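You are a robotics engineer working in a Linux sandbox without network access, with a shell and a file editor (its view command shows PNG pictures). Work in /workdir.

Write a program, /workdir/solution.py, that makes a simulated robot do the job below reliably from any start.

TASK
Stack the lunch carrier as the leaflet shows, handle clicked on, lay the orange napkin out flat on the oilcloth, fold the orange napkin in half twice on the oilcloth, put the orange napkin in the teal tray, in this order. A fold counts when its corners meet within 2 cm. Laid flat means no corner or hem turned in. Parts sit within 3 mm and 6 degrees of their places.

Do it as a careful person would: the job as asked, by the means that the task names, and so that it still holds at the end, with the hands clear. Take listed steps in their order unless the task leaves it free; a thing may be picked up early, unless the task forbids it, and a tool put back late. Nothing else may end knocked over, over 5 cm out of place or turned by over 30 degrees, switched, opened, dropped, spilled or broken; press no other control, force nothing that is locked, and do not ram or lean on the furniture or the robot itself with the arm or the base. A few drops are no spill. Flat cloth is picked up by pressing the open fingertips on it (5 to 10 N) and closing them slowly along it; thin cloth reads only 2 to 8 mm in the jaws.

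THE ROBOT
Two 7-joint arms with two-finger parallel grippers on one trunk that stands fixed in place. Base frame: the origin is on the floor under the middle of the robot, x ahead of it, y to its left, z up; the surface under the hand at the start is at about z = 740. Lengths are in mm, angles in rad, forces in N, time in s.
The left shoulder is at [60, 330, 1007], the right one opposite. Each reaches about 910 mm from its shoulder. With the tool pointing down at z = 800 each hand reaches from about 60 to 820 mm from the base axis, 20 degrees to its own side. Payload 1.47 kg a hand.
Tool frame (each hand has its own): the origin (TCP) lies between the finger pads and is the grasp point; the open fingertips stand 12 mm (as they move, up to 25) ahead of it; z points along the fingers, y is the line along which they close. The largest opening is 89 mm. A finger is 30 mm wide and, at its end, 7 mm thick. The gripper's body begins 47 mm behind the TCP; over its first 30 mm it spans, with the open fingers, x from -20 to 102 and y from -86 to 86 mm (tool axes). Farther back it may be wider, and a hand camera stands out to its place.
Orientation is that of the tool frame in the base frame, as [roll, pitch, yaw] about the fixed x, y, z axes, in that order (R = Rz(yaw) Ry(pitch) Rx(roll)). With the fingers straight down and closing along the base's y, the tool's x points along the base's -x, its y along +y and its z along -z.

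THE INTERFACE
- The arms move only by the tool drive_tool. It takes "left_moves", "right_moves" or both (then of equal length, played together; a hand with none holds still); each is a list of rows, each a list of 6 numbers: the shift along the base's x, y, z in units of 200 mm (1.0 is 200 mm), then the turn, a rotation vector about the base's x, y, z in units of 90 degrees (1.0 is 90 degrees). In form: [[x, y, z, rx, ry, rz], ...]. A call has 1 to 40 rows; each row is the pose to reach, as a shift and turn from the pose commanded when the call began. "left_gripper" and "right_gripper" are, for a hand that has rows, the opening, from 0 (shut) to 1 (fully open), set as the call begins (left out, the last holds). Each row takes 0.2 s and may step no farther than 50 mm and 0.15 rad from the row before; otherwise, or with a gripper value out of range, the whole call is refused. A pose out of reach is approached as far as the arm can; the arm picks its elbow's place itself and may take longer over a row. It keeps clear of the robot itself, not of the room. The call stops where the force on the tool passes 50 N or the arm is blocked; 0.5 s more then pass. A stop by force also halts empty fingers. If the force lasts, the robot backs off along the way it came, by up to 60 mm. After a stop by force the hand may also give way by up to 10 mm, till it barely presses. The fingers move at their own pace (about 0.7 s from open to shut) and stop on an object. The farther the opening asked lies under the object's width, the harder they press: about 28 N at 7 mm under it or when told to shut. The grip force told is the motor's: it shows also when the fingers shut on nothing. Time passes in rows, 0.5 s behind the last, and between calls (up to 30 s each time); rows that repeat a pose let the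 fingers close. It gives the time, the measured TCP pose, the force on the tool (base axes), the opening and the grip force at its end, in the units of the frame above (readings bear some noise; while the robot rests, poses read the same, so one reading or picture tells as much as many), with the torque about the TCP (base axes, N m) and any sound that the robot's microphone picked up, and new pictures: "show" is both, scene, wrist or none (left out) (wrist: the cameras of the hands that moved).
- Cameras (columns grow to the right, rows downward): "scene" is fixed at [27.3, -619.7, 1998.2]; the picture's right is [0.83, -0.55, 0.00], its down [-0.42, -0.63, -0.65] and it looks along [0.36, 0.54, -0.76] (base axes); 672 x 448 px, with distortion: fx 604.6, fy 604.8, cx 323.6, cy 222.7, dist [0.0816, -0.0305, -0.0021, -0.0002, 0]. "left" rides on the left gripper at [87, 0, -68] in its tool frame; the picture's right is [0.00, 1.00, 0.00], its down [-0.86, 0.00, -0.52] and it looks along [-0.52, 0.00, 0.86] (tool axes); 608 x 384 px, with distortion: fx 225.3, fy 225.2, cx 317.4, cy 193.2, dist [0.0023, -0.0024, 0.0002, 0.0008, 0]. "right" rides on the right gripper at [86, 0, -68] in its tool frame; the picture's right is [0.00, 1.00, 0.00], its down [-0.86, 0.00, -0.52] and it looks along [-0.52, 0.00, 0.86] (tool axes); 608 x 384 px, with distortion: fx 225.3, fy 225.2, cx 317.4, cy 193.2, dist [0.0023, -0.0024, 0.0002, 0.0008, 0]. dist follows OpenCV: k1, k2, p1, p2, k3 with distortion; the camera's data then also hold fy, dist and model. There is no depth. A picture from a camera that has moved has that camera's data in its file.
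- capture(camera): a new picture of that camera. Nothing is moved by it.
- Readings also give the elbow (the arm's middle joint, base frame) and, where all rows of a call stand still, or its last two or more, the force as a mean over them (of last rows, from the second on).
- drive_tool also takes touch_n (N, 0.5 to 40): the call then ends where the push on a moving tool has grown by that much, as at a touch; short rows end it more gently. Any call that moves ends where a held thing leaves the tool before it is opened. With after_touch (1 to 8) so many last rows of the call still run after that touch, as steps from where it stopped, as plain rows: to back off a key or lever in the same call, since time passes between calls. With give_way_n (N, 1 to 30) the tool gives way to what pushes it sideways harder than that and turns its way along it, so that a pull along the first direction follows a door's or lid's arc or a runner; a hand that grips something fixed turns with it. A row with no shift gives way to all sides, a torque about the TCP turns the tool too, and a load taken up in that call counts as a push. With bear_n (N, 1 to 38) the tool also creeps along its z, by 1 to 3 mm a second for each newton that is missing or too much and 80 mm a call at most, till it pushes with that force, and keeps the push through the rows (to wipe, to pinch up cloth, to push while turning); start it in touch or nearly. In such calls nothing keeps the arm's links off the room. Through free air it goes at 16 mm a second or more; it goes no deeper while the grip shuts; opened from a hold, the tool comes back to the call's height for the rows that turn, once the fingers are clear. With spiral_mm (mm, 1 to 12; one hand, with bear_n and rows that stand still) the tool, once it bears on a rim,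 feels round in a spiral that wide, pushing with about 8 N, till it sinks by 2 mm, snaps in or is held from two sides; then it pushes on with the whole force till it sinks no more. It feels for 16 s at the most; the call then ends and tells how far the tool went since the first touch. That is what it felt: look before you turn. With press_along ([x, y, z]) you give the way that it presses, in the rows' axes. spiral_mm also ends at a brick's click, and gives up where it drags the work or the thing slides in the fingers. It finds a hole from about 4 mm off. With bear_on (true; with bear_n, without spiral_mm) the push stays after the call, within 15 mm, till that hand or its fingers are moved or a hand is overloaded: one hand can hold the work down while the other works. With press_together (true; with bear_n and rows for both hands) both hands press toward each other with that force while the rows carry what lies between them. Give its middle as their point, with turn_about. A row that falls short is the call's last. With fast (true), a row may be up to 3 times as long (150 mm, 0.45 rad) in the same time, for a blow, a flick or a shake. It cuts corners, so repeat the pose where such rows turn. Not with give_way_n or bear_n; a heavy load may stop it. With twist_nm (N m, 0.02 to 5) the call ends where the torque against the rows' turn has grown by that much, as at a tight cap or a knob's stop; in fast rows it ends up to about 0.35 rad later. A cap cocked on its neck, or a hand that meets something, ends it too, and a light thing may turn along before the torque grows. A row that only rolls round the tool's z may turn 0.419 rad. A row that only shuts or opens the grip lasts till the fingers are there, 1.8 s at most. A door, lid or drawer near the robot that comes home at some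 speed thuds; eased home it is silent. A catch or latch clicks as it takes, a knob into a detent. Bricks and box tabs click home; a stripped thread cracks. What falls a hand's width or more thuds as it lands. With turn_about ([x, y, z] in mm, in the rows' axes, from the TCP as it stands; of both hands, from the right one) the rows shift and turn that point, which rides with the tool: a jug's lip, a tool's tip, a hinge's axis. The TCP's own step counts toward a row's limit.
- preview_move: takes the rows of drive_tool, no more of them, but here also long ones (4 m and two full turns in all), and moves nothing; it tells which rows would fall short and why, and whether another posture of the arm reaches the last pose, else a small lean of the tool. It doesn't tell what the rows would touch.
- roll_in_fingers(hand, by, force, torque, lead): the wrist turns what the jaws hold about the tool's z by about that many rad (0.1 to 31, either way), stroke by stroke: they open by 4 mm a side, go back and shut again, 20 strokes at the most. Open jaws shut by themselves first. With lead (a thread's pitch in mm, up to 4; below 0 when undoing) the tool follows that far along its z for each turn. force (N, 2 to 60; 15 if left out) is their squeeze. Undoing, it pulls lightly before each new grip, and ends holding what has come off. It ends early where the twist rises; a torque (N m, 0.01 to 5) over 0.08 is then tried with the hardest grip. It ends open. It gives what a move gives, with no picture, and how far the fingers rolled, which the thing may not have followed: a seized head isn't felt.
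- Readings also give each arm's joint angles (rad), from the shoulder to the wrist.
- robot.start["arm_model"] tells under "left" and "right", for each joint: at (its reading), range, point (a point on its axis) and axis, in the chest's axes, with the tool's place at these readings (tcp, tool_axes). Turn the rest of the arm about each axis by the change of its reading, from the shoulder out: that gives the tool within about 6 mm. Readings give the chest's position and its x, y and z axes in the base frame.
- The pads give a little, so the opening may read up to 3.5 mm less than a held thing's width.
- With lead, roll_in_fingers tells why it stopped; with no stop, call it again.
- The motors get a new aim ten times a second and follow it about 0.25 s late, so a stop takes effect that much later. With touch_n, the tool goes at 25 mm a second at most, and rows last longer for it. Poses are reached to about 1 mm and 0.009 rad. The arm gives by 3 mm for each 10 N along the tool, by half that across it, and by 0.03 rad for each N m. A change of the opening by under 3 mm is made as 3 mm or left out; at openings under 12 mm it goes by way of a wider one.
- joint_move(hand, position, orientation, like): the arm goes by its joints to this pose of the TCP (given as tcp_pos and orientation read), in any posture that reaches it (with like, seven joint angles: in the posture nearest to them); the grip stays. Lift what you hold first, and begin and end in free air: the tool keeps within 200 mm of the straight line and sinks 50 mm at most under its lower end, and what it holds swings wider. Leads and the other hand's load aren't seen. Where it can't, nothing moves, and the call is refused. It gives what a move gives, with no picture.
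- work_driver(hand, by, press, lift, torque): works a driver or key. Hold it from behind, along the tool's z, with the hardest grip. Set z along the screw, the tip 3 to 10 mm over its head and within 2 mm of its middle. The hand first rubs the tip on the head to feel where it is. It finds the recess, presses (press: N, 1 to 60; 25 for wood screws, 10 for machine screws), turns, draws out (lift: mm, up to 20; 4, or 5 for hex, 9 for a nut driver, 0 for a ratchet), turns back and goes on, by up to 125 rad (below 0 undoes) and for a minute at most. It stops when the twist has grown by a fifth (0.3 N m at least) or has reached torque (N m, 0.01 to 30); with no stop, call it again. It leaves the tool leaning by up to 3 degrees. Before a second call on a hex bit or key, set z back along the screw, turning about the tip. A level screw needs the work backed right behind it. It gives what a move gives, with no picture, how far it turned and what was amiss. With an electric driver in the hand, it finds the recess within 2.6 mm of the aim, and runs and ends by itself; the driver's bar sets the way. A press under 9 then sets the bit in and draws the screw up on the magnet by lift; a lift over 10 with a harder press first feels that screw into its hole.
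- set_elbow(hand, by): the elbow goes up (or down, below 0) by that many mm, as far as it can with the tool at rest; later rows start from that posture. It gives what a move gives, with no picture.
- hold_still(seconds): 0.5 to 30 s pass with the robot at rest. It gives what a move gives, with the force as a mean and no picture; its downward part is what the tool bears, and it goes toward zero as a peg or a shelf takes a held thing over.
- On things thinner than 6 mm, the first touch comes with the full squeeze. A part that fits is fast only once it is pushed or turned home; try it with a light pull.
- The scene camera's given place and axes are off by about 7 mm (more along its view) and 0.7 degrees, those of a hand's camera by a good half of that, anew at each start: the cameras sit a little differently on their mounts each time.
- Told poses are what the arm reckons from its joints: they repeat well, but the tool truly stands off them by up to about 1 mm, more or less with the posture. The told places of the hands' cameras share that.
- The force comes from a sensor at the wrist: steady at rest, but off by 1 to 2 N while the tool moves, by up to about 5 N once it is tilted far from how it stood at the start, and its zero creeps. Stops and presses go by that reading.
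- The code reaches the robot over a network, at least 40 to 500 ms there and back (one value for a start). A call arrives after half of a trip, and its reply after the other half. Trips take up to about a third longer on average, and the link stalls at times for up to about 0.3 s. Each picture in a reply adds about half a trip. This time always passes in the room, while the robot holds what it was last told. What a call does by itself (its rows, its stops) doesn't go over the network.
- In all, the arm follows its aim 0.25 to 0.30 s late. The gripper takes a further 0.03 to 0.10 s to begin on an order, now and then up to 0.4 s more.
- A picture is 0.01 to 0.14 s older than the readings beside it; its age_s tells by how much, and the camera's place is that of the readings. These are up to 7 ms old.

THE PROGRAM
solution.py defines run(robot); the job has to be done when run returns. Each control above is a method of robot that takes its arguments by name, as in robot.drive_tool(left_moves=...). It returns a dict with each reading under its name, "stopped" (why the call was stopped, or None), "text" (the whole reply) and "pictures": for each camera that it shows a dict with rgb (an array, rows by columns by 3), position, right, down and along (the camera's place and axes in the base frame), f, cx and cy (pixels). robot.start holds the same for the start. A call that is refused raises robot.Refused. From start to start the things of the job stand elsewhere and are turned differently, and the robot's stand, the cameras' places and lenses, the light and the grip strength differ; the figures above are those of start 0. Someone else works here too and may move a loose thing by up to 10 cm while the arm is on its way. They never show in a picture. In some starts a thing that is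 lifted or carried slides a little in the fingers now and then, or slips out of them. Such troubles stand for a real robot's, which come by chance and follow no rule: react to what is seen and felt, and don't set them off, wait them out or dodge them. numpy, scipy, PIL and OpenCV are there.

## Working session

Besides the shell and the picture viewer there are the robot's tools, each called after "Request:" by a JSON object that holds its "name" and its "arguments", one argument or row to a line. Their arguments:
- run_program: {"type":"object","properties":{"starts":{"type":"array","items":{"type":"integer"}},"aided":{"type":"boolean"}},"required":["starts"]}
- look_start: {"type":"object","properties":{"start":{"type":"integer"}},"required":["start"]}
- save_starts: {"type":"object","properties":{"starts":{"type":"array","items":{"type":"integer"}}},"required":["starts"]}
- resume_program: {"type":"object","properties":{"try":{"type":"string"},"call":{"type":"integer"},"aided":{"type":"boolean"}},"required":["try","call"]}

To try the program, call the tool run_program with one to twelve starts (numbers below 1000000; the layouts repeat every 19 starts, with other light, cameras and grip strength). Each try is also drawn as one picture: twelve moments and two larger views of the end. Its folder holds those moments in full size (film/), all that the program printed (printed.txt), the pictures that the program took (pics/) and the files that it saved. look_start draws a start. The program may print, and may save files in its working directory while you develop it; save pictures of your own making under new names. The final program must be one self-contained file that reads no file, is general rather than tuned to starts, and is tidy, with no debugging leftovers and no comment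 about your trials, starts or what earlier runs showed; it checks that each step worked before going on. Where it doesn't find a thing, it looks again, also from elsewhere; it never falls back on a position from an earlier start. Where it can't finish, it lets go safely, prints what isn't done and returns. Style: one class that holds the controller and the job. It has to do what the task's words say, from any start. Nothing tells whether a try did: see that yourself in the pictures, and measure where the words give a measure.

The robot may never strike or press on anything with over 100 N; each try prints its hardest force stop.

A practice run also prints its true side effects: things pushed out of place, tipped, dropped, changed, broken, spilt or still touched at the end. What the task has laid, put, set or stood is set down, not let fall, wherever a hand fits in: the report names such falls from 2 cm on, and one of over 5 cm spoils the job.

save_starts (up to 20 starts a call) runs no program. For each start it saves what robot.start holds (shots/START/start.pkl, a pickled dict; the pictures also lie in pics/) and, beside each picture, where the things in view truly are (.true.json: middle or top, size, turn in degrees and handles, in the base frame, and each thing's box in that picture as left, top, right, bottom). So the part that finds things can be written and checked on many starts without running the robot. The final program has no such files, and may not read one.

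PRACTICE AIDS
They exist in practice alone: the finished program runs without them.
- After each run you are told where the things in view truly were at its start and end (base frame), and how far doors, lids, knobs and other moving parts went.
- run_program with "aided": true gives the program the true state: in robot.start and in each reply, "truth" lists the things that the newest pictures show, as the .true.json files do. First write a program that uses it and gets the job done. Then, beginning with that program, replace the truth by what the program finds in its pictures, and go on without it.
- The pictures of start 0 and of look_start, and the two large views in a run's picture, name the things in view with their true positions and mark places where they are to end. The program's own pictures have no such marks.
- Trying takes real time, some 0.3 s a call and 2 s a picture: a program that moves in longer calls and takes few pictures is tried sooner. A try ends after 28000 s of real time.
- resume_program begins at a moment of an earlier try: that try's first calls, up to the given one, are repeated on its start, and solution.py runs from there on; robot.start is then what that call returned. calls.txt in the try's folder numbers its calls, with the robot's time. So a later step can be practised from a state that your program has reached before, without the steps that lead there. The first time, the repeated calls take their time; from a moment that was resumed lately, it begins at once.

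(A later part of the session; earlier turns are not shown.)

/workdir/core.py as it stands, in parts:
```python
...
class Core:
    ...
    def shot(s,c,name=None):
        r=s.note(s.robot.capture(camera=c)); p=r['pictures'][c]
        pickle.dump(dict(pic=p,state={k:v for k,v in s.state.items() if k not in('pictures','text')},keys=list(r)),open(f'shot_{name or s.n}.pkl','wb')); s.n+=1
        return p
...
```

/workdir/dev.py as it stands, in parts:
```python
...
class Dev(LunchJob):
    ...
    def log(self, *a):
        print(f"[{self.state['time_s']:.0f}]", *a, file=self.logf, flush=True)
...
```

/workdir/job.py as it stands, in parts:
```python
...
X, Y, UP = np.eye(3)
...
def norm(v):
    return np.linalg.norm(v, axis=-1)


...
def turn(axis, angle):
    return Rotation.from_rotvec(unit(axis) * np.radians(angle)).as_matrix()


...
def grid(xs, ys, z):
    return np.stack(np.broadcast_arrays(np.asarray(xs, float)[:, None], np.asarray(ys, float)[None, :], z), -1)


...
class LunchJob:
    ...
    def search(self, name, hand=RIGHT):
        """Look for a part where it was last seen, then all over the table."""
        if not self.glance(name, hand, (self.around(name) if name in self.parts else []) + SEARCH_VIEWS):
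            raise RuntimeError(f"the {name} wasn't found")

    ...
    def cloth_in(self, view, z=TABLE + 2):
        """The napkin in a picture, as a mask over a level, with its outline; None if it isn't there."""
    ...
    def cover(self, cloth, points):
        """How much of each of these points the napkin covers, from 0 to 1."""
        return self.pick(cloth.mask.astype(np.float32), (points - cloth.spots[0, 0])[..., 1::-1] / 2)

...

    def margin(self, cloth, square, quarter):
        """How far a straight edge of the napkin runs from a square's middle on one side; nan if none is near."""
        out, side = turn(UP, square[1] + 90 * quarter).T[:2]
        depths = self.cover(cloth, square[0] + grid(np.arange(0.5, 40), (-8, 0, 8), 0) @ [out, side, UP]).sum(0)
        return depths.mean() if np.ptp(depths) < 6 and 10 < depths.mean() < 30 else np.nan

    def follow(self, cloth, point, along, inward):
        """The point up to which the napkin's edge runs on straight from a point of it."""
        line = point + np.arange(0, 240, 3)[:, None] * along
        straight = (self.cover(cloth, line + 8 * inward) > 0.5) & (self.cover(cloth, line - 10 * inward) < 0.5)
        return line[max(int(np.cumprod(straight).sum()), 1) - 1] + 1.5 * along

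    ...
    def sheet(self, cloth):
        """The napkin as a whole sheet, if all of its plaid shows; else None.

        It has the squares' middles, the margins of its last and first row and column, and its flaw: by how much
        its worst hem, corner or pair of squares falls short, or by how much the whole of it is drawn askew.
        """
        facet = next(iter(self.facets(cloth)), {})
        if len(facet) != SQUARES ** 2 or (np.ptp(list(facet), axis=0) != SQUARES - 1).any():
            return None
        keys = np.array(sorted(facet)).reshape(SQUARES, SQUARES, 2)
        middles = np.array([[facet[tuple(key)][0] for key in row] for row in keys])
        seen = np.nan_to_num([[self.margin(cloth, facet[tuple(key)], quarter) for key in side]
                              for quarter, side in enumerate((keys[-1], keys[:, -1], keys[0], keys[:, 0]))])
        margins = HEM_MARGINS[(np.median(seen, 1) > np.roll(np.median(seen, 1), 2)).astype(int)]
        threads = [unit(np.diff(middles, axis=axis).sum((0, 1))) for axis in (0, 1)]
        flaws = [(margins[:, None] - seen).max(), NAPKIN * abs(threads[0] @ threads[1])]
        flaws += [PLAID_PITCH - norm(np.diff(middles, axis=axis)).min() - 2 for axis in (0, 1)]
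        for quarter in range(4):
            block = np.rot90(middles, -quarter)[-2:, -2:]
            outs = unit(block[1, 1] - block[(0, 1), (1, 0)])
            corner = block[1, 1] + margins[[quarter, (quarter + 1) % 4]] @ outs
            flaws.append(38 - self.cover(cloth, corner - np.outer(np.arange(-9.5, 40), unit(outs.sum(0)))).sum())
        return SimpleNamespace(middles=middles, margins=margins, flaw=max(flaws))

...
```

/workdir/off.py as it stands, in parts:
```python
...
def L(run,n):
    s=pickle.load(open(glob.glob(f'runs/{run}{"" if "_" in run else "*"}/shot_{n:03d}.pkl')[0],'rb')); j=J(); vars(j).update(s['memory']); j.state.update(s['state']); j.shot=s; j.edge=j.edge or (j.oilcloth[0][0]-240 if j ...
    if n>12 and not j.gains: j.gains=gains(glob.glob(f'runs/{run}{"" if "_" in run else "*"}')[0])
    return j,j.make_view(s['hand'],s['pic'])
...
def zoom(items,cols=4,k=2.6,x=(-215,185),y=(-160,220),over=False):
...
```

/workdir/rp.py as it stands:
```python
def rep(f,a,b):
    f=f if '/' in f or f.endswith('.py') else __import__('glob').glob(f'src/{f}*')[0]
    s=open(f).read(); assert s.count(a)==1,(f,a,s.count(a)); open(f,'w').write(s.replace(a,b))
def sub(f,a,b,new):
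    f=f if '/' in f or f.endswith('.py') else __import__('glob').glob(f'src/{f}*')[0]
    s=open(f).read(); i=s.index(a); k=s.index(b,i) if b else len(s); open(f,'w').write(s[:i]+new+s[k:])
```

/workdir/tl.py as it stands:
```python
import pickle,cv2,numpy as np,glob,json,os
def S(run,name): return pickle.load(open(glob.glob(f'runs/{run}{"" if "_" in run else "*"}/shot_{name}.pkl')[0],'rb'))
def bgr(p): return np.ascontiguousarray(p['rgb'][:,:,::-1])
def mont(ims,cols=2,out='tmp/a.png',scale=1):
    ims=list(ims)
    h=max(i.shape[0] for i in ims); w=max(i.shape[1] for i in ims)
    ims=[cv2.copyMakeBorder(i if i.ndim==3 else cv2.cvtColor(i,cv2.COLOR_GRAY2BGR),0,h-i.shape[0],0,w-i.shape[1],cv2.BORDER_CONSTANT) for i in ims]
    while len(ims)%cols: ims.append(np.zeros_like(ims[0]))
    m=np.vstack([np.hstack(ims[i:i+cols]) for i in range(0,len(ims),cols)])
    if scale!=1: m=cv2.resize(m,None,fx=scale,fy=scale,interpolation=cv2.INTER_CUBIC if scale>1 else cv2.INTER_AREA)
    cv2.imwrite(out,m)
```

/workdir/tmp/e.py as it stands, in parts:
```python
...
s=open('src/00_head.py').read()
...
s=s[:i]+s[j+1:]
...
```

View /workdir/tmp/a.png

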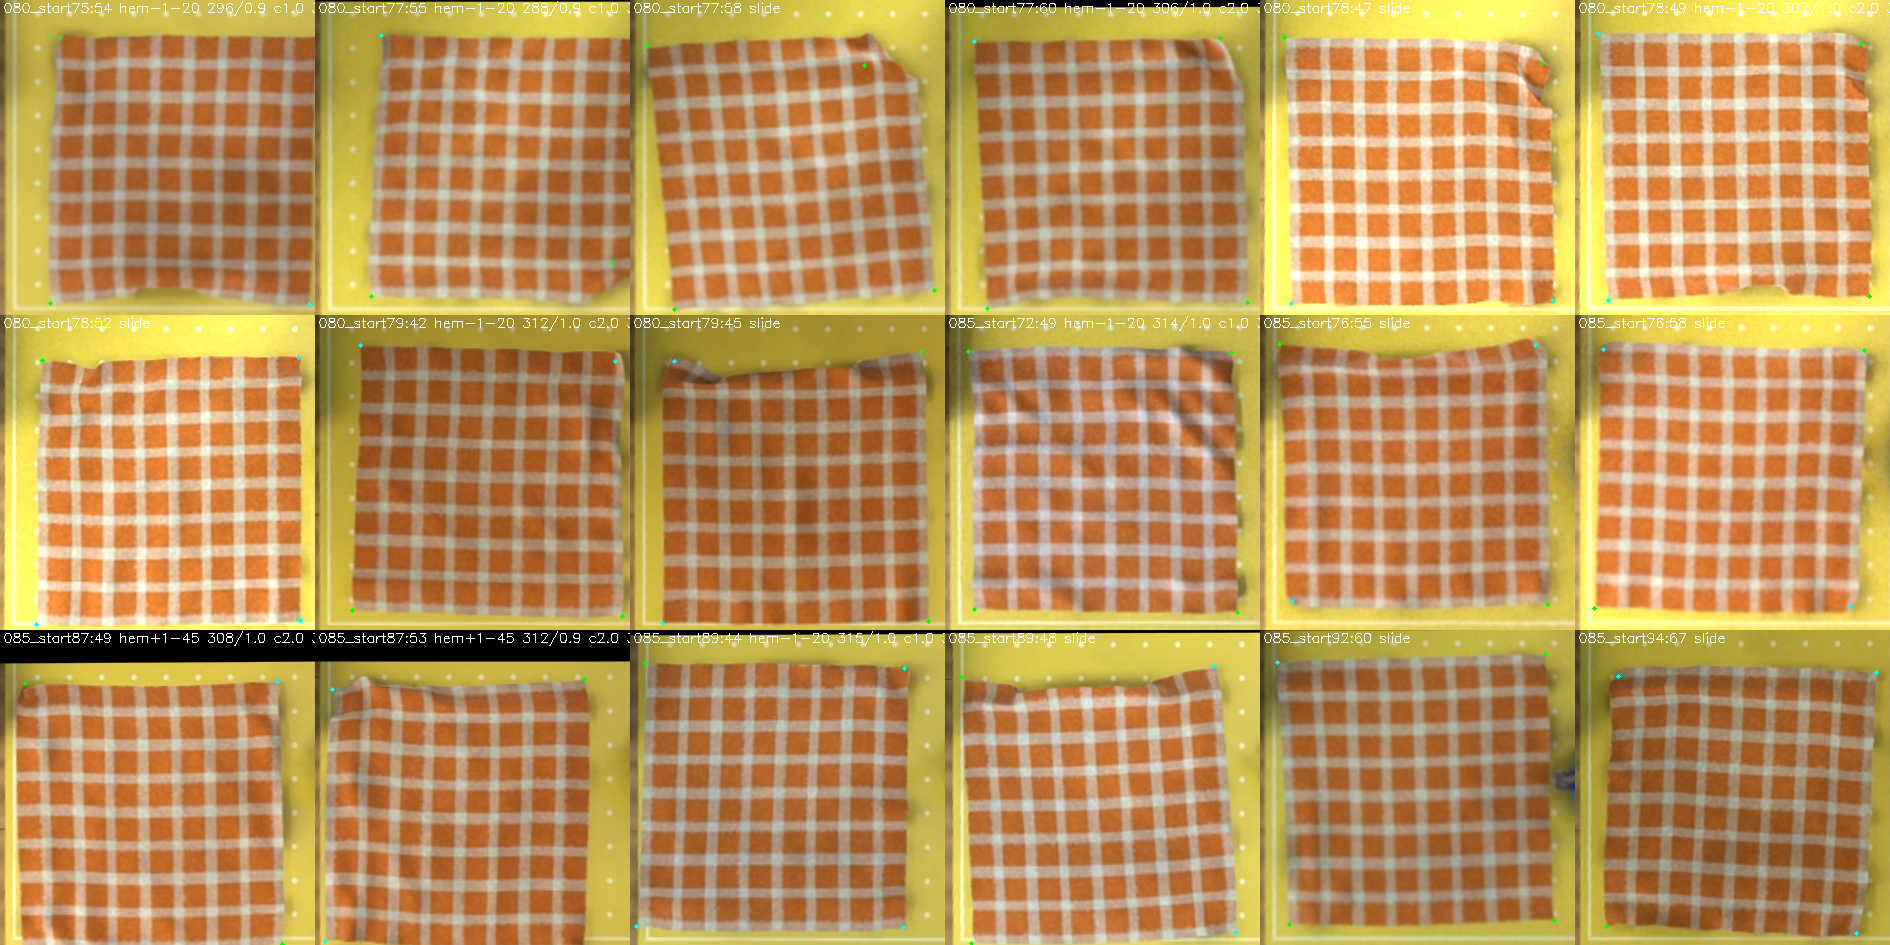

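```bash
cd /workdir && python - <<'E'
from rp import *
sub('60','    def margin(self','    def follow(self','''    def depths(self, cloth, square, quarter):
        """How far the napkin reaches on from a square's middle toward one side, along three lines."""
        out, side = turn(UP, square[1] + 90 * quarter).T[:2]
        return self.cover(cloth, square[0] + grid(np.arange(0.5, 40), (-8, 0, 8), 0) @ [out, side, UP]).sum(0)

    def margin(self, cloth, square, quarter):
        """How far a straight edge of the napkin runs from a square's middle on one side; nan if none is near."""
        depths = self.depths(cloth, square, quarter)
        return depths.mean() if np.ptp(depths) < 6 and 10 < depths.mean() < 30 else np.nan

''')
rep('60','''        seen = np.nan_to_num([[self.margin(cloth, facet[tuple(key)], quarter) for key in side]
                              for quarter, side in enumerate((keys[-1], keys[:, -1], keys[0], keys[:, 0]))])
''','''        seen = np.array([[self.depths(cloth, facet[tuple(key)], quarter).mean() for key in side]
                         for quarter, side in enumerate((keys[-1], keys[:, -1], keys[0], keys[:, 0]))])
''')
E
python -c "
from off import *
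it=[]
for r,n in pickle.load(open('tmp/near.pkl','rb')):
    j,v=L(r,n); c=j.cloth_in(v); s=j.sheet(c)
    if s:
        print(r,n,round(s.flaw,1))
        if s.flaw<6.5: it.append((r,n))
zoom(it,cols=4,k=2.3,x=(-195,175),y=(-185,205),over=True)
"
```

```text
080_start75 54 11.9
080_start78 52 5.9
080_start79 42 3.9
085_start72 49 7.9
085_start76 58 5.5
085_start87 49 5.1
085_start87 53 7.9
085_start89 44 7.6
085_start92 60 3.1
085_start94 67 8.6
085_start94 70 7.2
```

View /workdir/tmp/a.png

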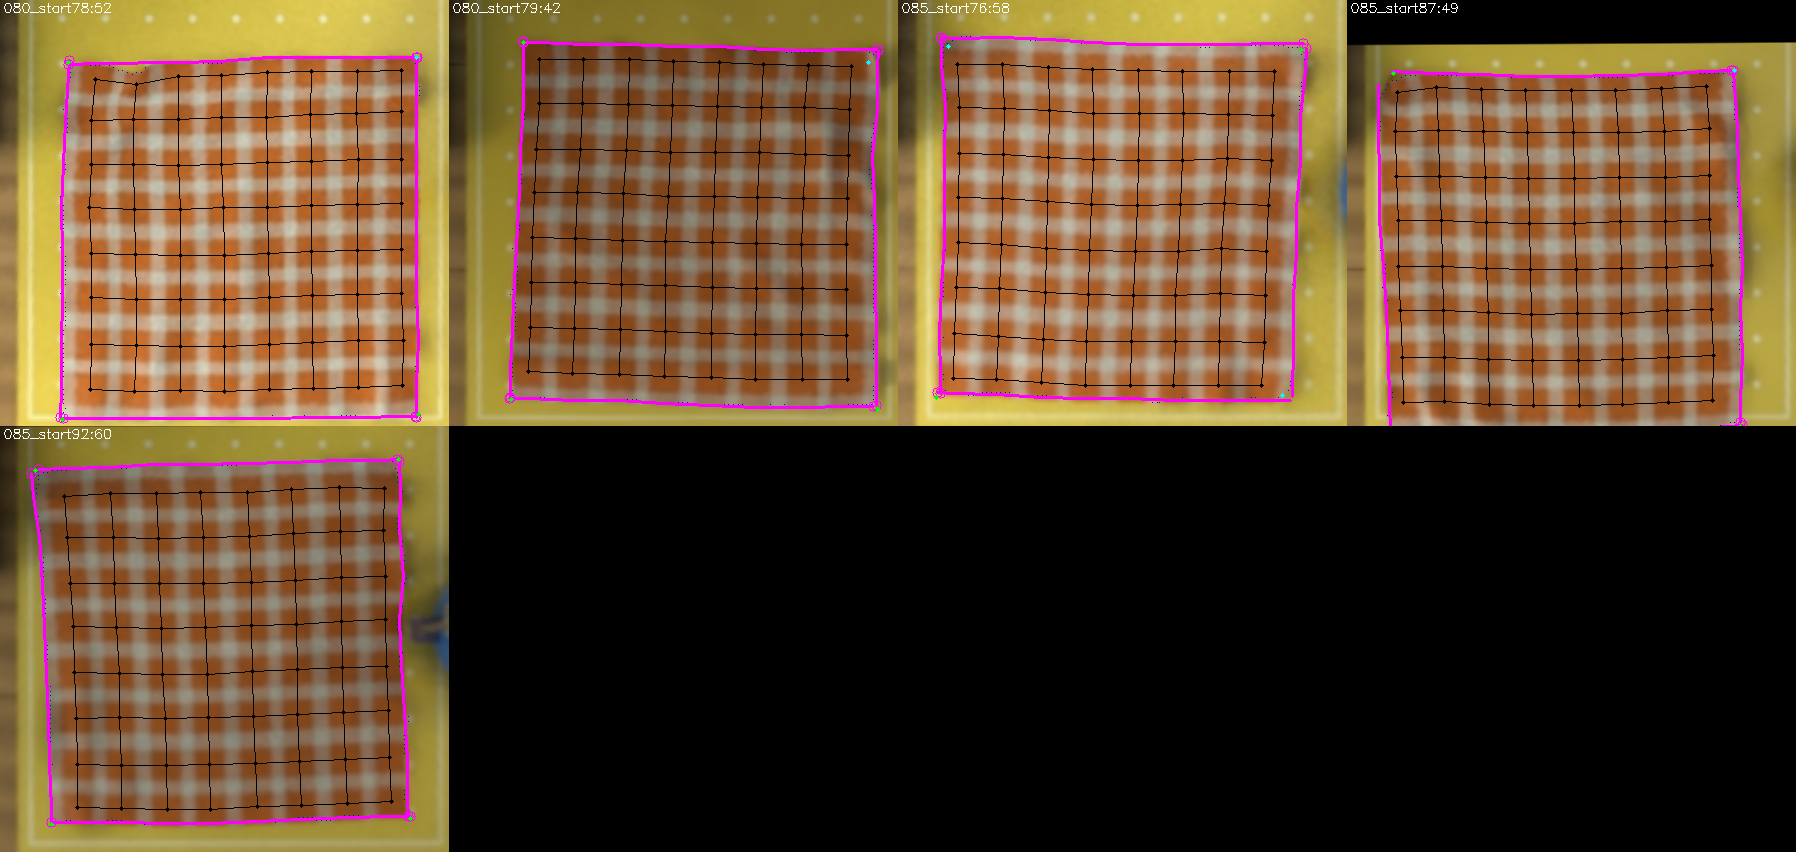

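```bash
cd /workdir && python - <<'E'
from rp import *
rep('60',"self.depths(cloth, facet[tuple(key)], quarter).mean() for key in side]","self.depths(cloth, facet[tuple(key)], quarter).min() for key in side]")
E
python -c "
from off import *
import re
print([(r[9:],n,round(s.flaw,1)) for r,n in pickle.load(open('tmp/near.pkl','rb')) for j,v in [L(r,n)] for s in [j.sheet(j.cloth_in(v))] if s])
out=[]
for d in sorted(glob.glob('runs/085*')):
    for l in open(d+'/log.txt'):
        m=re.search(r'SEEN 1 share (\S+) flaw (\S+) .* shot (\d+)',l)
        if m:
            j,v=L(d[5:],int(m.group(3))); t={t['name']:t for t in j.shot['truth']}['orange napkin']; p=np.array(t['own_corners'])
            k=(d[14:],m.group(3),m.group(2),round(j.sheet(j.cloth_in(v)).flaw,1),(p[:,2]-740).astype(int).tolist(),norm(p-np.roll(p,1,0)).astype(int).tolist(),t['lies_open'],int(t['top_z']-740))
            if k not in out: out.append(k); print(*k)
"; grep -H FOLD runs/085*/log.txt | sed -e 's/runs.085_start//; s/.log.txt:\[[0-9]*\] FOLD//' | cut -c1-170 | grep -v tray
```

```text
[('75', 54, np.float64(12.1)), ('78', 52, np.float64(5.9)), ('79', 42, np.float32(3.9)), ('72', 49, np.float64(7.9)), ('76', 58, np.float32(5.5)), ('87', 49, np.float64(5.1)), ('87', 53, np.float64(9.2)), ('89', 44, np.float64(7.6)), ('92', 60, np.float32(3.1)), ('94', 67, np.float64(9.0)), ('94', 70, np.float64(8.6))]
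72 51 4.4 4.4 [1, 1, 1, 1] [313, 311, 314, 303] 0.99 10
72 52 4.0 4.0 [1, 1, 1, 1] [313, 313, 314, 306] 0.99 8
76 59 4.7 4.7 [1, 12, 1, 11] [305, 301, 307, 307] 0.99 12
76 60 5.1 5.1 [1, 10, 1, 10] [305, 304, 308, 308] 0.99 10
83 48 4.6 4.6 [1, 1, 1, 6] [313, 310, 312, 308] 0.97 10
83 49 4.8 4.8 [1, 1, 1, 5] [315, 310, 312, 307] 0.97 9
84 51 4.4 4.4 [1, 1, 1, 5] [310, 309, 304, 312] 0.97 9
84 52 3.3 3.9 [1, 1, 1, 4] [309, 312, 306, 312] 0.98 8
85 46 4.2 4.2 [1, 1, 1, 1] [312, 307, 315, 313] 0.98 8
85 47 3.2 3.2 [1, 1, 1, 1] [312, 313, 314, 316] 0.98 8
86 46 4.6 4.6 [4, 2, 1, 1] [309, 313, 311, 305] 0.98 11
86 47 1.8 2.1 [3, 3, 1, 1] [314, 312, 313, 311] 0.98 7
87 56 2.3 3.0 [3, 1, 1, 1] [304, 305, 317, 312] 0.98 7
87 57 1.8 2.4 [3, 1, 1, 1] [305, 307, 315, 313] 0.98 7
88 51 5.2 5.2 [1, 1, 1, 1] [314, 309, 313, 300] 0.97 13
88 52 2.7 4.1 [1, 1, 1, 1] [314, 310, 313, 309] 0.97 8
89 51 4.3 4.3 [5, 2, 1, 1] [313, 317, 311, 308] 0.98 9
89 52 4.4 4.4 [5, 2, 1, 1] [314, 316, 314, 309] 0.99 7
92 64 3.3 3.4 [3, 1, 1, 1] [311, 311, 317, 314] 1.0 11
92 65 1.6 2.2 [1, 2, 1, 1] [312, 315, 314, 316] 1.0 10
93 44 3.2 3.6 [2, 3, 1, 1] [308, 313, 317, 311] 0.99 6
93 45 3.2 3.2 [2, 3, 1, 1] [308, 313, 316, 311] 0.99 6
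72 fold_first  r2.0/0 l2.0/0 d [7,8,306,313,314,321] top 753 open 0.51 [[-114,139,4],[-68,-170,3],[-63,-177,3],[-110,133,1]]
72 fold_second  d [2,6,6,7,8,11] top 761 open 0.26 [[44,60,2],[42,59,3],[48,56,5],[37,55,1]]
76 fold_first  r2.0/0 l2.0/0 d [5,13,307,310,315,318] top 767 open 0.5 [[-85,-128,4],[-79,-120,13],[-74,189,4],[-70,186,1]]
76 fold_second  d [4,6,7,8,9,12] top 757 open 0.26 [[38,27,9],[41,29,2],[36,36,1],[35,32,1]]
83 fold_first  r2.1/0 l2.1/1 d [5,7,313,315,316,318] top 766 open 0.49 [[-89,165,1],[-82,162,1],[-109,-152,2],[-109,-149,7]]
83 fold_second  d [1,5,6,9,10,10] top 762 open 0.26 [[38,62,1],[37,52,1],[33,60,4],[33,61,3]]
84 fold_first  r2.3/0 l2.1/0 d [2,11,307,308,318,319] top 754 open 0.51 [[-110,-142,1],[-111,-131,1],[-74,174,1],[-72,173,1]]
84 fold_second  d [2,3,3,4,6,7] top 756 open 0.26 [[43,60,2],[39,62,2],[37,63,2],[36,60,1]]
85 fold_first  r2.0/0 l2.0/1 d [2,3,316,316,317,317] top 752 open 0.5 [[-108,-143,1],[-140,172,1],[-143,172,1],[-110,-142,2]]
85 fold_second  d [2,4,8,8,12,13] top 757 open 0.26 [[44,8,4],[36,17,1],[37,19,1],[42,12,3]]
86 fold_first  r2.0/0 l2.0/0 d [4,6,314,316,316,318] top 754 open 0.51 [[-84,157,10],[-68,-158,3],[-64,-160,1],[-79,155,6]]
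86 fold_second  d [4,5,10,11,13,13] top 757 open 0.26 [[37,-6,6],[48,-6,6],[46,-8,11],[35,-10,4]]
87 fold_first  r2.4/0 l2.0/0 d [3,5,307,310,311,314] top 755 open 0.51 [[-108,157,4],[-109,161,1],[-66,-150,5],[-68,-147,5]]
87 fold_second  d [3,4,7,8,10,11] top 757 open 0.26 [[32,57,3],[36,59,1],[43,56,5],[42,55,2]]
88 fold_first  r2.4/0 l2.4/0 d [2,9,312,313,314,315] top 762 open 0.5 [[-70,167,3],[-95,-147,1],[-104,-145,1],[-72,165,3]]
88 fold_second  d [1,2,3,8,9,10] top 760 open 0.27 [[38,-9,2],[40,-9,4],[47,-5,3],[37,-8,2]]
89 fold_first  r1.9/0 l2.4/0 d [3,8,309,312,316,319] top 755 open 0.51 [[-80,-131,1],[-82,184,1],[-83,187,1],[-84,-124,2]]
89 fold_second  d [3,3,5,9,10,11] top 761 open 0.26 [[40,25,11],[37,29,1],[40,30,2],[35,28,4]]
92 fold_first  r2.1/0 l2.1/0 d [1,3,314,314,317,317] top 759 open 0.5 [[-127,175,1],[-128,174,1],[-102,-141,1],[-102,-138,2]]
92 fold_second  d [1,2,4,4,6,6] top 754 open 0.26 [[38,71,1],[37,71,1],[40,67,5],[40,68,3]]
93 fold_first  r2.5/0 l2.1/0 d [3,4,315,317,317,319] top 747 open 0.51 [[-77,156,1],[-80,154,4],[-71,-162,2],[-69,-160,1]]
93 fold_second  d [3,3,4,5,6,7] top 754 open 0.27 [[39,3,1],[38,7,2],[44,6,2],[37,4,4]]
```

```bash
cd /workdir; wc -l src/*.py; cat build.py; cat src/00_head.py src/10_motion.py
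```

```text
   278 src/00_head.py
   205 src/10_motion.py
   223 src/20_camera.py
    66 src/30_edges.py
   195 src/40_parts.py
   352 src/50_carrier.py
   207 src/60_cloth.py
   333 src/70_handling.py
   386 src/80_napkin.py
    42 src/90_run.py
  2287 total
import glob,sys,pickle,base64
s=''.join(open(f).read() for f in sorted(glob.glob('src/*.py')))
open('job.py','w').write(s)
mem='MEM=None\n'
if len(sys.argv)>2:
    run,n=sys.argv[2],int(sys.argv[3]); sh=pickle.load(open(f'runs/{run}/shot_{n:03d}.pkl','rb'))
    mem='MEM=%r\n'%base64.b64encode(pickle.dumps((sh['memory'],sh['state'])))
    t=sh['state']['time_s']; print([l.strip() for l in open(f'runs/{run}/calls.txt') if 'capture' in l and 0<=float(l.split()[1])-t<3], sh['who'])
if len(sys.argv)>1: s+='\n'+open('dev.py').read()+mem+open(sys.argv[1]).read()
open('solution.py','w').write(s)
"""Stack the lunch carrier, then spread the napkin, fold it twice and lay it in the tray.

Lengths are in mm and angles in degrees unless a name says otherwise. A pose is a pair
(position, rotation matrix) in the base frame.
"""
from functools import lru_cache
from itertools import combinations, islice, product
from types import SimpleNamespace

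import cv2
import numpy as np
from scipy import ndimage
from scipy.optimize import least_squares
from scipy.spatial.transform import Rotation

LEFT, RIGHT = "left", "right"
OTHER = {LEFT: RIGHT, RIGHT: LEFT}
X, Y, UP = np.eye(3)
TABLE = 740.0

# The robot.
SHOULDER = {LEFT: np.array([60.0, 330.0, 1007.0]), RIGHT: np.array([60.0, -330.0, 1007.0])}
ARM_LENGTH, FOREARM, WRIST_OFFSET, WRIST_BULGE, TOOL_LENGTH = 648.0, 351.0, 76.0, 62.0, 247.0
FULL_GAP, FINGER_HALF_WIDTH = 89.0, 14.0
DOWN = np.diag([-1.0, 1.0, -1.0])
CAMERA_PLACE = np.array([86.5, 0.0, -68.0])
CAMERA_ALONG = np.array([-0.518, 0.0, 0.855])
SAFE_HEIGHT, CARRY_HEIGHT = 1005.0, 1020.0
EASY_JOINTS = (0.0, -0.5, 0.0, 2.2, 0.0, 1.3, 0.0)

# The things of the job.
# The tints of the table: log ratios of red and of blue to green.
WOOD = np.array([0.2, -0.4])
OILCLOTH_HALF = np.array([200.0, 190.0])
DOT_PITCH = np.array([40.0, 38.0])
POT_RADIUS, POT_HEIGHT, RIM_RADIUS = 55.5, 54.0, 53.3
ROD_OFFSET, ROD_HEIGHT = 68.0, 191.0
SOCKET_OFFSET, SOCKET_HEIGHT = 80.0, 45.0
TIER, HANDLE_FOOT, SPOON_FOOT = 48.0, 177.0, 4.0
# The napkin's plaid: squares to a side, their size and pitch, and how far the outer ones lie from a hem.
NAPKIN = 310.0
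SQUARES, SQUARE, PLAID_PITCH, HEM_MARGINS = 8, 27.0, 38.8, np.array([13.8, 24.0])
CARRIER, RED, YELLOW, LID, HANDLE, SPOON = "carrier", "red pot", "yellow pot", "lid", "handle", "spoon"

# How the inside of an edge differs from its outside.
ANY, DARK, REDDISH, GREEN = range(4)


def vec(*values):
    return np.array(values, float)


def norm(v):
    return np.linalg.norm(v, axis=-1)


def unit(v):
    v = np.asarray(v, float)
    return v / np.maximum(norm(v), 1e-9)[..., None]


def at_height(point, z):
    return vec(point[0], point[1], z)


def heading(v):
    return np.degrees(np.arctan2(v[1], v[0]))


def toward(angle):
    return vec(np.cos(np.radians(angle)), np.sin(np.radians(angle)), 0.0)


def wrap(value, period=360.0):
    return (value + period / 2) % period - period / 2


def turn(axis, angle):
    return Rotation.from_rotvec(unit(axis) * np.radians(angle)).as_matrix()


def facing(yaw, pitch=0.0):
    """Tool pointing down, its camera looking toward yaw; pitch tips the fingers to the camera's side."""
    return turn(UP, yaw) @ turn(Y, pitch) @ DOWN


def axes(z, x):
    """Rotation with the given z axis and an x axis as near to x as it can be."""
    y = unit(np.cross(z, x))
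    return np.column_stack([np.cross(y, unit(z)), y, unit(z)])


def apply(pose, points):
    return np.asarray(points, float) @ pose[1].T + pose[0]


def chain(a, b):
    return apply(a, b[0]), a[1] @ b[1]


def inverse(pose):
    return -pose[1].T @ pose[0], pose[1].T


def shifted(pose, by):
    return pose[0] + by, pose[1]


def nudged(pose, change):
    """The pose after a shift (first three values) and a turn in rad (last three) along its own axes."""
    return chain(pose, (change[:3], Rotation.from_rotvec(change[3:]).as_matrix()))


def angle_between(a, b):
    return np.degrees(Rotation.from_matrix(a @ b.T).magnitude())


def poses_between(a, b):
    """Closely spaced poses on the straight way from one pose to another."""
    change = Rotation.from_matrix(b[1] @ a[1].T).as_rotvec()
    return [(a[0] + share * (b[0] - a[0]), Rotation.from_rotvec(share * change).as_matrix() @ a[1])
            for share in np.linspace(0, 1, 2 + int(norm(b[0] - a[0]) / 20 + norm(change) / 0.15))]


def box_corners(xs, ys, zs):
    return np.array([(x, y, z) for x in xs for y in ys for z in zs], float)


def grid(xs, ys, z):
    return np.stack(np.broadcast_arrays(np.asarray(xs, float)[:, None], np.asarray(ys, float)[None, :], z), -1)


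def edge_rows(points, tangents, tube=0.0, section=(0, 0), contrast=ANY, end=(0, 0, 0)):
    """Samples of an edge; seen from above, its outside lies to the right of the tangent.

    The edge may be the outline of a bar with a rounding radius (tube) and a half width and height (section).
    The edge across a bar's end gives the way that the end faces.
    """
    tangents = tangents + 0 * points
    up = np.where(abs(tangents[:, 2:]) > 0.9, Y, UP)
    return np.column_stack([points, tangents, section[0] * np.cross(tangents, up), section[1] * up,
                            np.tile([*end, tube, contrast], (len(points), 1))])


def ring(radius, count):
    return radius * np.array([toward(angle) for angle in np.arange(count) * 360 / count])


def circle_edge(centre, radius, count, sense=1, **profile):
    return edge_rows(centre + ring(radius, count), np.cross(UP, ring(sense, count)), **profile)


def line_edge(start, stop, count, **profile):
    return edge_rows(np.linspace(start, stop, 2 * count + 1)[1::2], unit(np.subtract(stop, start)), **profile)


def both_sides(start, stop, count, **profile):
    return np.vstack([line_edge(start, stop, count, **profile), line_edge(stop, start, count, **profile)])


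def shape(*edges, body_height=-np.inf):
    """The edges of a part in its own frame; a pot-wide body of this height may hide some."""
    return SimpleNamespace(edges=np.vstack(edges), body_height=body_height)


def rim_edges(foot):
    return np.vstack([circle_edge((foot + 52.8) * UP, RIM_RADIUS, 48, sense, section=(1.45, 1.1), contrast=DARK)
                      for sense in (1, -1)])


def ear_edges(z):
    """The two flat ears that take the rods, along x."""
    corners = vec((59, -11, 0), (79, -11, 0), (79, 11, 0), (59, 11, 0))
    return np.vstack([line_edge(side * a + z * UP, side * b + z * UP, 8)
                      for side in (1, -1) for a, b in zip(corners, corners[1:])])


def rod_edges(z):
    """The topmost ears, at a height, and the rods above them."""
    rods = [both_sides((x, 0, z + 12), (x, 0, ROD_HEIGHT - 12), int((ROD_HEIGHT - z) / 10), tube=3)
            for x in (ROD_OFFSET, -ROD_OFFSET)]
    return np.vstack(rods + [ear_edges(z)])


def knob_edges(foot):
    return circle_edge((foot + 26) * UP, 8.8, 12, tube=2, contrast=DARK)


def disc_edges(foot):
    return circle_edge((foot + 7.6) * UP, 55.2, 48, tube=1)


def bar_edges(foot):
    """The handle's bar, along x; the caps under it end at its foot."""
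    middle, profile = (foot + 22) * UP, dict(tube=4.5, contrast=REDDISH)
    ends = [line_edge(middle + 72.5 * x - 4 * along, middle + 72.5 * x + 4 * along, 8, section=(0, 3.3), end=x, **profile)
            for x in (X, -X) for along in (Y, UP)]
    return np.vstack(ends + [both_sides(middle - 72 * X, middle + 72 * X, 24, section=(4.2, 3.3), **profile)])


def grip_edges():
    """The spoon's green grip, which rises along z from its end."""
    ends = [line_edge(4 * UP - 2 * along, 4 * UP + 2 * along, 5, tube=4, contrast=GREEN, end=-UP) for along in (X, Y)]
    return np.vstack(ends + [both_sides(6 * UP, 82 * UP, 20, tube=6, contrast=GREEN)])


def bowl_edges():
    """The rim of the spoon's bowl, which is wide along x and hollow toward -y."""
    flat = vec((16, 0, 0), (0, 0, 24), (0, 0, 0))
    return edge_rows(ring(1, 24) @ flat + (0, -1, 128), unit(np.cross(UP, ring(1, 24)) @ flat))


RIM = shape(rim_edges(0))
EARS = shape(ear_edges(45.6), body_height=POT_HEIGHT)
POT = shape(RIM.edges, EARS.edges, *[circle_edge(vec(x, 0, 45.6), 4, 8) for x in (ROD_OFFSET, -ROD_OFFSET)],
            body_height=POT_HEIGHT)
DISC, KNOB = shape(disc_edges(0)), shape(knob_edges(0))
SOCKET = shape(circle_edge(vec(0, SOCKET_OFFSET, SOCKET_HEIGHT), 7.5, 16, contrast=DARK))
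BAR, GRIP = shape(bar_edges(0)), shape(grip_edges())
SHAPES = {RED: POT, YELLOW: POT, LID: shape(DISC.edges, KNOB.edges), HANDLE: BAR,
          SPOON: shape(GRIP.edges, bowl_edges())}

# Convex pieces that cover what a held part hides from the camera.
POT_BULK = [np.vstack([ring(POT_RADIUS, 24) + z * UP for z in (0, POT_HEIGHT)]),
            box_corners((-79, 79), (-11, 11), (43, 46))]
BULK = {RED: POT_BULK, YELLOW: POT_BULK, LID: [SHAPES[LID].edges[:, :3]],
        HANDLE: [box_corners((-77, 77), (-9, 9), (0, 30))],
        SPOON: [box_corners((-6, 6), (-6, 6), (0, 104)), box_corners((-16, 16), (-6, 8), (104, 152))]}

# How far a part may be off along and about its own axes when its pose is fitted.
ON_TABLE = (20, 20, 0.3, 0.02, 0.02, 10)
# Ways in which a load may have slid in the fingers: shifts and turns in rad along the tool's axes.
SLIPS = [vec(along, 0, down, 0, tip, 0) for along, tip, down in product((0, 8, -8), (0, 0.12, -0.12), (0, 7, 14))]

POT_GAP, PINCH_GAP, SLACK_GAP, SLIDE_GAP, CLAMP_GAP = 24.0, 40.0, 32.0, 76.0, 64.0
# How far the folded napkin is slid over the table's edge, and how far from its side the fingertips press for that.
OVERHANG, PRESS_DEPTH = 23.0, 58.0
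# Where along the table's edge the left arm has most room between its shoulder and the trunk.
CLAMP_Y = 160.0
# For the tray the napkin is held this much nearer to its four loose corners, so that they don't curl under.
OFF_MIDDLE = 18.0
# The halved napkin points this much to the left, away from the carrier, as it is folded again.
STRIP_HEADING = 9.0
TRAY_HALF, TRAY_HEIGHT, TRAY_FLOOR = 110.0, 30.0, 4.0
HEADROOM, HOVERS = 35.0, (240, 180, 120, 70, 22)
MOST_LAYS = 70
# Shares of the way along and of the way down, as hanging cloth is laid.
LAY_PATH = ((0, 0), (0.2, 0.05), (0.45, 0.28), (0.72, 0.62), (0.92, 0.9), (1.0, 1.0))
SPOON_WATCH = vec(450, -10, 1010), facing(270, 90)
CALIBRATION_VIEWS = {
    LEFT: [(60, -70, 200, 20), (-90, -30, 280, 10), (0, 110, 110, 20), (0, 0, 250, 10), (-40, 40, 160, 20)],
    RIGHT: [(20, -130, 170, 20), (-150, 20, 110, 15), (-130, -130, 260, 20), (-60, -90, 150, 0), (-60, -90, 230, 20)]}
SEARCH_VIEWS = [(570, -100, 180), (440, -20, 110), (650, -150, 200), (430, -150, 180), (560, 80, 150), (450, 150, 220)]


class LunchJob:
    """The two-arm controller and the job it does."""

    def __init__(self, robot):
        self.robot = robot
        self.troubles = RuntimeError, ValueError, IndexError, cv2.error, robot.Refused
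        self.state = dict(robot.start)
        self.mount = {LEFT: np.zeros(6), RIGHT: np.zeros(6)}
        self.gains = {}
        self.oilcloth = None
        self.edge = None
        self.sounds = ""
        self.aim = {}
        self.parts = {}
        self.stack = [CARRIER]
        self.held = {LEFT: None, RIGHT: None}
        self.napkin = None
        self.tray = None
        self.misses = []
        self.last_held = None
        self.chance = np.random.default_rng(0)
        self.slides, self.stalls, self.touches, self.widest = 0, 0, 0, 0.0

    # ---------------------------------------------------------------- moving the arms

    def pose(self, hand):
        return (vec(*self.state[hand + "_tcp_pos"]),
                Rotation.from_euler("xyz", self.state[hand + "_orientation"]).as_matrix())

    def gap(self, hand):
        return self.state[hand + "_finger_gap"]

    def force(self, hand):
        return vec(*self.state[hand + "_ft_force"])

    @staticmethod
    def tip_length(gap):
        """How far the fingertips stand ahead of the TCP at this opening."""
        return np.sqrt(55.0 ** 2 - (gap / 2 - 9) ** 2) - 30

    @staticmethod
    def lean_and_twist(rotation):
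        """Split a tool rotation into a lean from straight down (rotation vector) and a twist, in rad."""
        axis = np.cross(-UP, rotation[:, 2])
        lean = unit(axis) * np.arctan2(norm(axis), -rotation[2, 2])
        rest = Rotation.from_rotvec(-lean).as_matrix() @ rotation @ DOWN
        return lean, np.arctan2(rest[1, 0], rest[0, 0])

    @staticmethod
    def wrist(hand, pose):
        """Where the forearm ends when the tool has this pose."""
        along = pose[1][:, 2]
        flange = pose[0] - TOOL_LENGTH * along
        back = SHOULDER[hand] - flange
        return flange + WRIST_OFFSET * unit(back - (back @ along) * along)

    def spare_reach(self, hand, pose):
        return ARM_LENGTH - norm(self.wrist(hand, pose) - SHOULDER[hand])

    def spare_twist(self, hand, pose):
        """Roughly how many degrees the last joint stays from its stops at this pose."""
        twist = np.degrees(self.lean_and_twist(pose[1])[1])
        return abs(wrap(twist - heading(pose[0] - SHOULDER[hand])))

    def tracks(self, goals, step, other_way=False):
        """Cut the hands' lists of poses into rows, turning each wrist the way that its last joint should allow."""
        legs = {}
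        for hand, poses in goals.items():
            position, rotation = self.pose(hand)
            lean, twist = self.lean_and_twist(rotation)
            last_joint = self.state[hand + "_joint angles"][6] * (1 if hand == RIGHT else -1)
            middle = twist + last_joint - np.radians(heading(position - SHOULDER[hand]))
            legs[hand] = [np.r_[position, lean, twist]]
            for position, rotation in poses:
                lean, new = self.lean_and_twist(rotation)
                near = twist + wrap(new - twist, 2 * np.pi)
                centre = middle + np.radians(heading(position - SHOULDER[hand]))
                if abs(near - twist) > 0.3:
                    near = centre + wrap(new - centre, 2 * np.pi)
                    near -= other_way * 2 * np.pi * np.sign(near - twist)
                twist = near
                legs[hand].append(np.r_[position, lean, twist])
        rows = {hand: [] for hand in goals}
        for k in range(len(next(iter(goals.values())))):
            changes = {hand: leg[k + 1] - leg[k] for hand, leg in legs.items()}
            count = 1 + int(max(max(norm(d[:3]) / step, (norm(d[3:6]) + abs(d[6])) / max(0.13, step / 350))
                                for d in changes.values()))
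            for hand, change in changes.items():
                for q in legs[hand][k] + np.arange(1, count + 1)[:, None] / count * change:
                    rotation = Rotation.from_rotvec(q[3:6]) * Rotation.from_rotvec(q[6] * UP)
                    rows[hand].append((q[:3], rotation.as_matrix() @ DOWN))
        return rows

    def commanded(self, hand):
        """The pose that the next rows will count from."""
        return self.aim[hand] if hand in self.aim and self.error(hand, self.aim[hand]) < 3 else self.pose(hand)

    def take_in(self, reply):
        self.state.update(reply)
        self.sounds += str(reply.get("heard", ""))
        return reply["stopped"]

    def drive(self, **arguments):
        stopped = self.take_in(self.robot.drive_tool(**arguments))
        if stopped or "bear_n" in arguments:
            self.aim.clear()
        return stopped

    @staticmethod
    def as_rows(origin, track):
        return np.array([np.r_[(p - origin[0]) / 200, Rotation.from_matrix(r @ origin[1].T).as_rotvec() / (np.pi / 2)]
                         for p, r in track])

    def can_follow(self, goals, other_way=False):
        """Ask the robot whether the hands could follow these lists of poses together."""
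        rows = {hand + "_moves": self.as_rows(self.commanded(hand), track[::-(len(track) // 40 + 1)][::-1]).tolist()
                for hand, track in self.tracks(goals, 45, other_way).items()}
        try:
            self.preview = self.robot.preview_move(**rows)["text"]
            return "every row is in reach" in self.preview
        except self.robot.Refused as e:
            self.preview = str(e)
            return False

    def move_both(self, goals, gaps=None, step=45.0, rest=0, other_way=False, **options):
        """Lead the hands through their poses together; returns why the motion stopped early, or None."""
        tracks = {hand: rows + rows[-1:] * rest for hand, rows in self.tracks(goals, step, other_way).items()}
        origin = {hand: self.commanded(hand) for hand in goals}
        arguments = {hand + "_gripper": float(np.clip(gap / FULL_GAP, 0, 1)) for hand, gap in (gaps or {}).items()}
        while any(tracks.values()):
            rows = {hand: self.as_rows(origin[hand], track[:40]) for hand, track in tracks.items()}
            count = min(int(np.cumprod(norm(r[:, 3:]) < 1.6).sum()) for r in rows.values())
            stopped = self.drive(**{hand + "_moves": r[:count].tolist() for hand, r in rows.items()},
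                                 **arguments, **options)
            if stopped:
                return stopped
            origin = {hand: track[count - 1] for hand, track in tracks.items()}
            self.aim.update(origin)
            tracks = {hand: track[count:] for hand, track in tracks.items()}
        return None

    def move(self, hand, *poses, gap=None, **options):
        return self.move_both({hand: poses}, None if gap is None else {hand: gap}, **options)

    def shift(self, hand, by, **options):
        return self.move(hand, shifted(self.pose(hand), by), **options)

    def set_gap(self, hand, gap, rows=1, **options):
        return self.drive(**{hand + "_moves": [[0.0] * 6] * rows, hand + "_gripper": gap / FULL_GAP}, **options)

    def error(self, hand, pose):
        """Distance from a pose, with each degree counted as 2 mm."""
        here = self.pose(hand)
        return max(norm(here[0] - pose[0]), 2 * angle_between(here[1], pose[1]))

    def settle(self, hand, pose, tolerance=1.0):
        """Close in on a pose in free air."""
        for _ in range(3):
            if self.error(hand, pose) < tolerance:
                break
            self.move(hand, pose, step=20, rest=1)

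    def within_reach(self, hand, pose):
        """The pose, drawn toward the shoulder as far as the arm needs."""
        inward = unit(at_height(SHOULDER[hand] - pose[0], 0))
        for _ in range(60):
            if self.spare_reach(hand, pose) > 6:
                break
            pose = shifted(pose, 4 * inward)
        return pose

    def column(self, hand, pose, height):
        """Poses that rise from a pose to a height, as steeply as the arm's reach allows."""
        levels = np.linspace(pose[0][2], height, int(max(height - pose[0][2], 0) / 43) + 2)[1:]
        return [self.within_reach(hand, (at_height(pose[0], z), pose[1])) for z in levels if z > pose[0][2] + 1]

    def go(self, hand, *poses, **options):
        """Move through free air; anything that stops the arm is an error."""
        stopped = self.move(hand, *poses, **options)
        if stopped:
            raise RuntimeError(f"the {hand} arm was stopped: {stopped}")

    def rise(self, hand, height):
        """Lift the hand in a call of its own: at the start of a long move the elbow may swing and the tool dip."""
        self.go(hand, *self.column(hand, self.pose(hand), height))

    def lead(self, hand, poses, **options):
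        """Go through poses in free air if the arm can, with its wrist turning either way; returns whether it did."""
        for other_way in (False, True):
            if self.can_follow({hand: poses}, other_way):
                self.go(hand, *poses, rest=2, other_way=other_way, **options)
                return self.error(hand, poses[-1]) < 8
        return False

    def travel(self, hand, pose, height=SAFE_HEIGHT, **options):
        """Go to a pose by way of a height that clears everything on the table.

        Where the arm may fall short, it stays up there till it has arrived; if need be, from a fresh posture.
        """
        self.rise(hand, height)
        if self.is_flipped(hand) and not self.held[hand]:
            self.park(hand, height)
        poses = self.column(hand, pose, height)[::-1] + [pose]
        if self.lead(hand, poses, **options):
            return
        for other_way in (False, False, True):
            self.go(hand, poses[0], rest=2, other_way=other_way, **options)
            if self.error(hand, poses[0]) < 8 and self.lead(hand, poses):
                return
            self.park(hand, height)
        raise RuntimeError(f"the {hand} arm can't get where it should")

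    def is_flipped(self, hand):
        return self.state[hand + "_joint angles"][5] < 0

    def unwind(self, hand, pose):
        """Let an arm whose elbow has wandered or whose wrist has flipped take its easiest posture, far from all things."""
        if abs(self.state[hand + "_joint angles"][2]) > 0.45 or self.is_flipped(hand) or self.error(hand, pose) > 8:
            orientation = Rotation.from_matrix(pose[1]).as_euler("xyz").tolist()
            self.attempt(lambda: self.take_in(self.robot.joint_move(
                hand=hand, position=pose[0].tolist(), orientation=orientation, like=list(EASY_JOINTS))))

    def park(self, hand, height=SAFE_HEIGHT):
        pose = vec(420, 480 * np.sign(SHOULDER[hand][1]), max(height, SAFE_HEIGHT + 20)), facing(180)
        self.rise(hand, height)
        if not self.lead(hand, [pose]):
            self.go(hand, pose)
        self.unwind(hand, pose)
```

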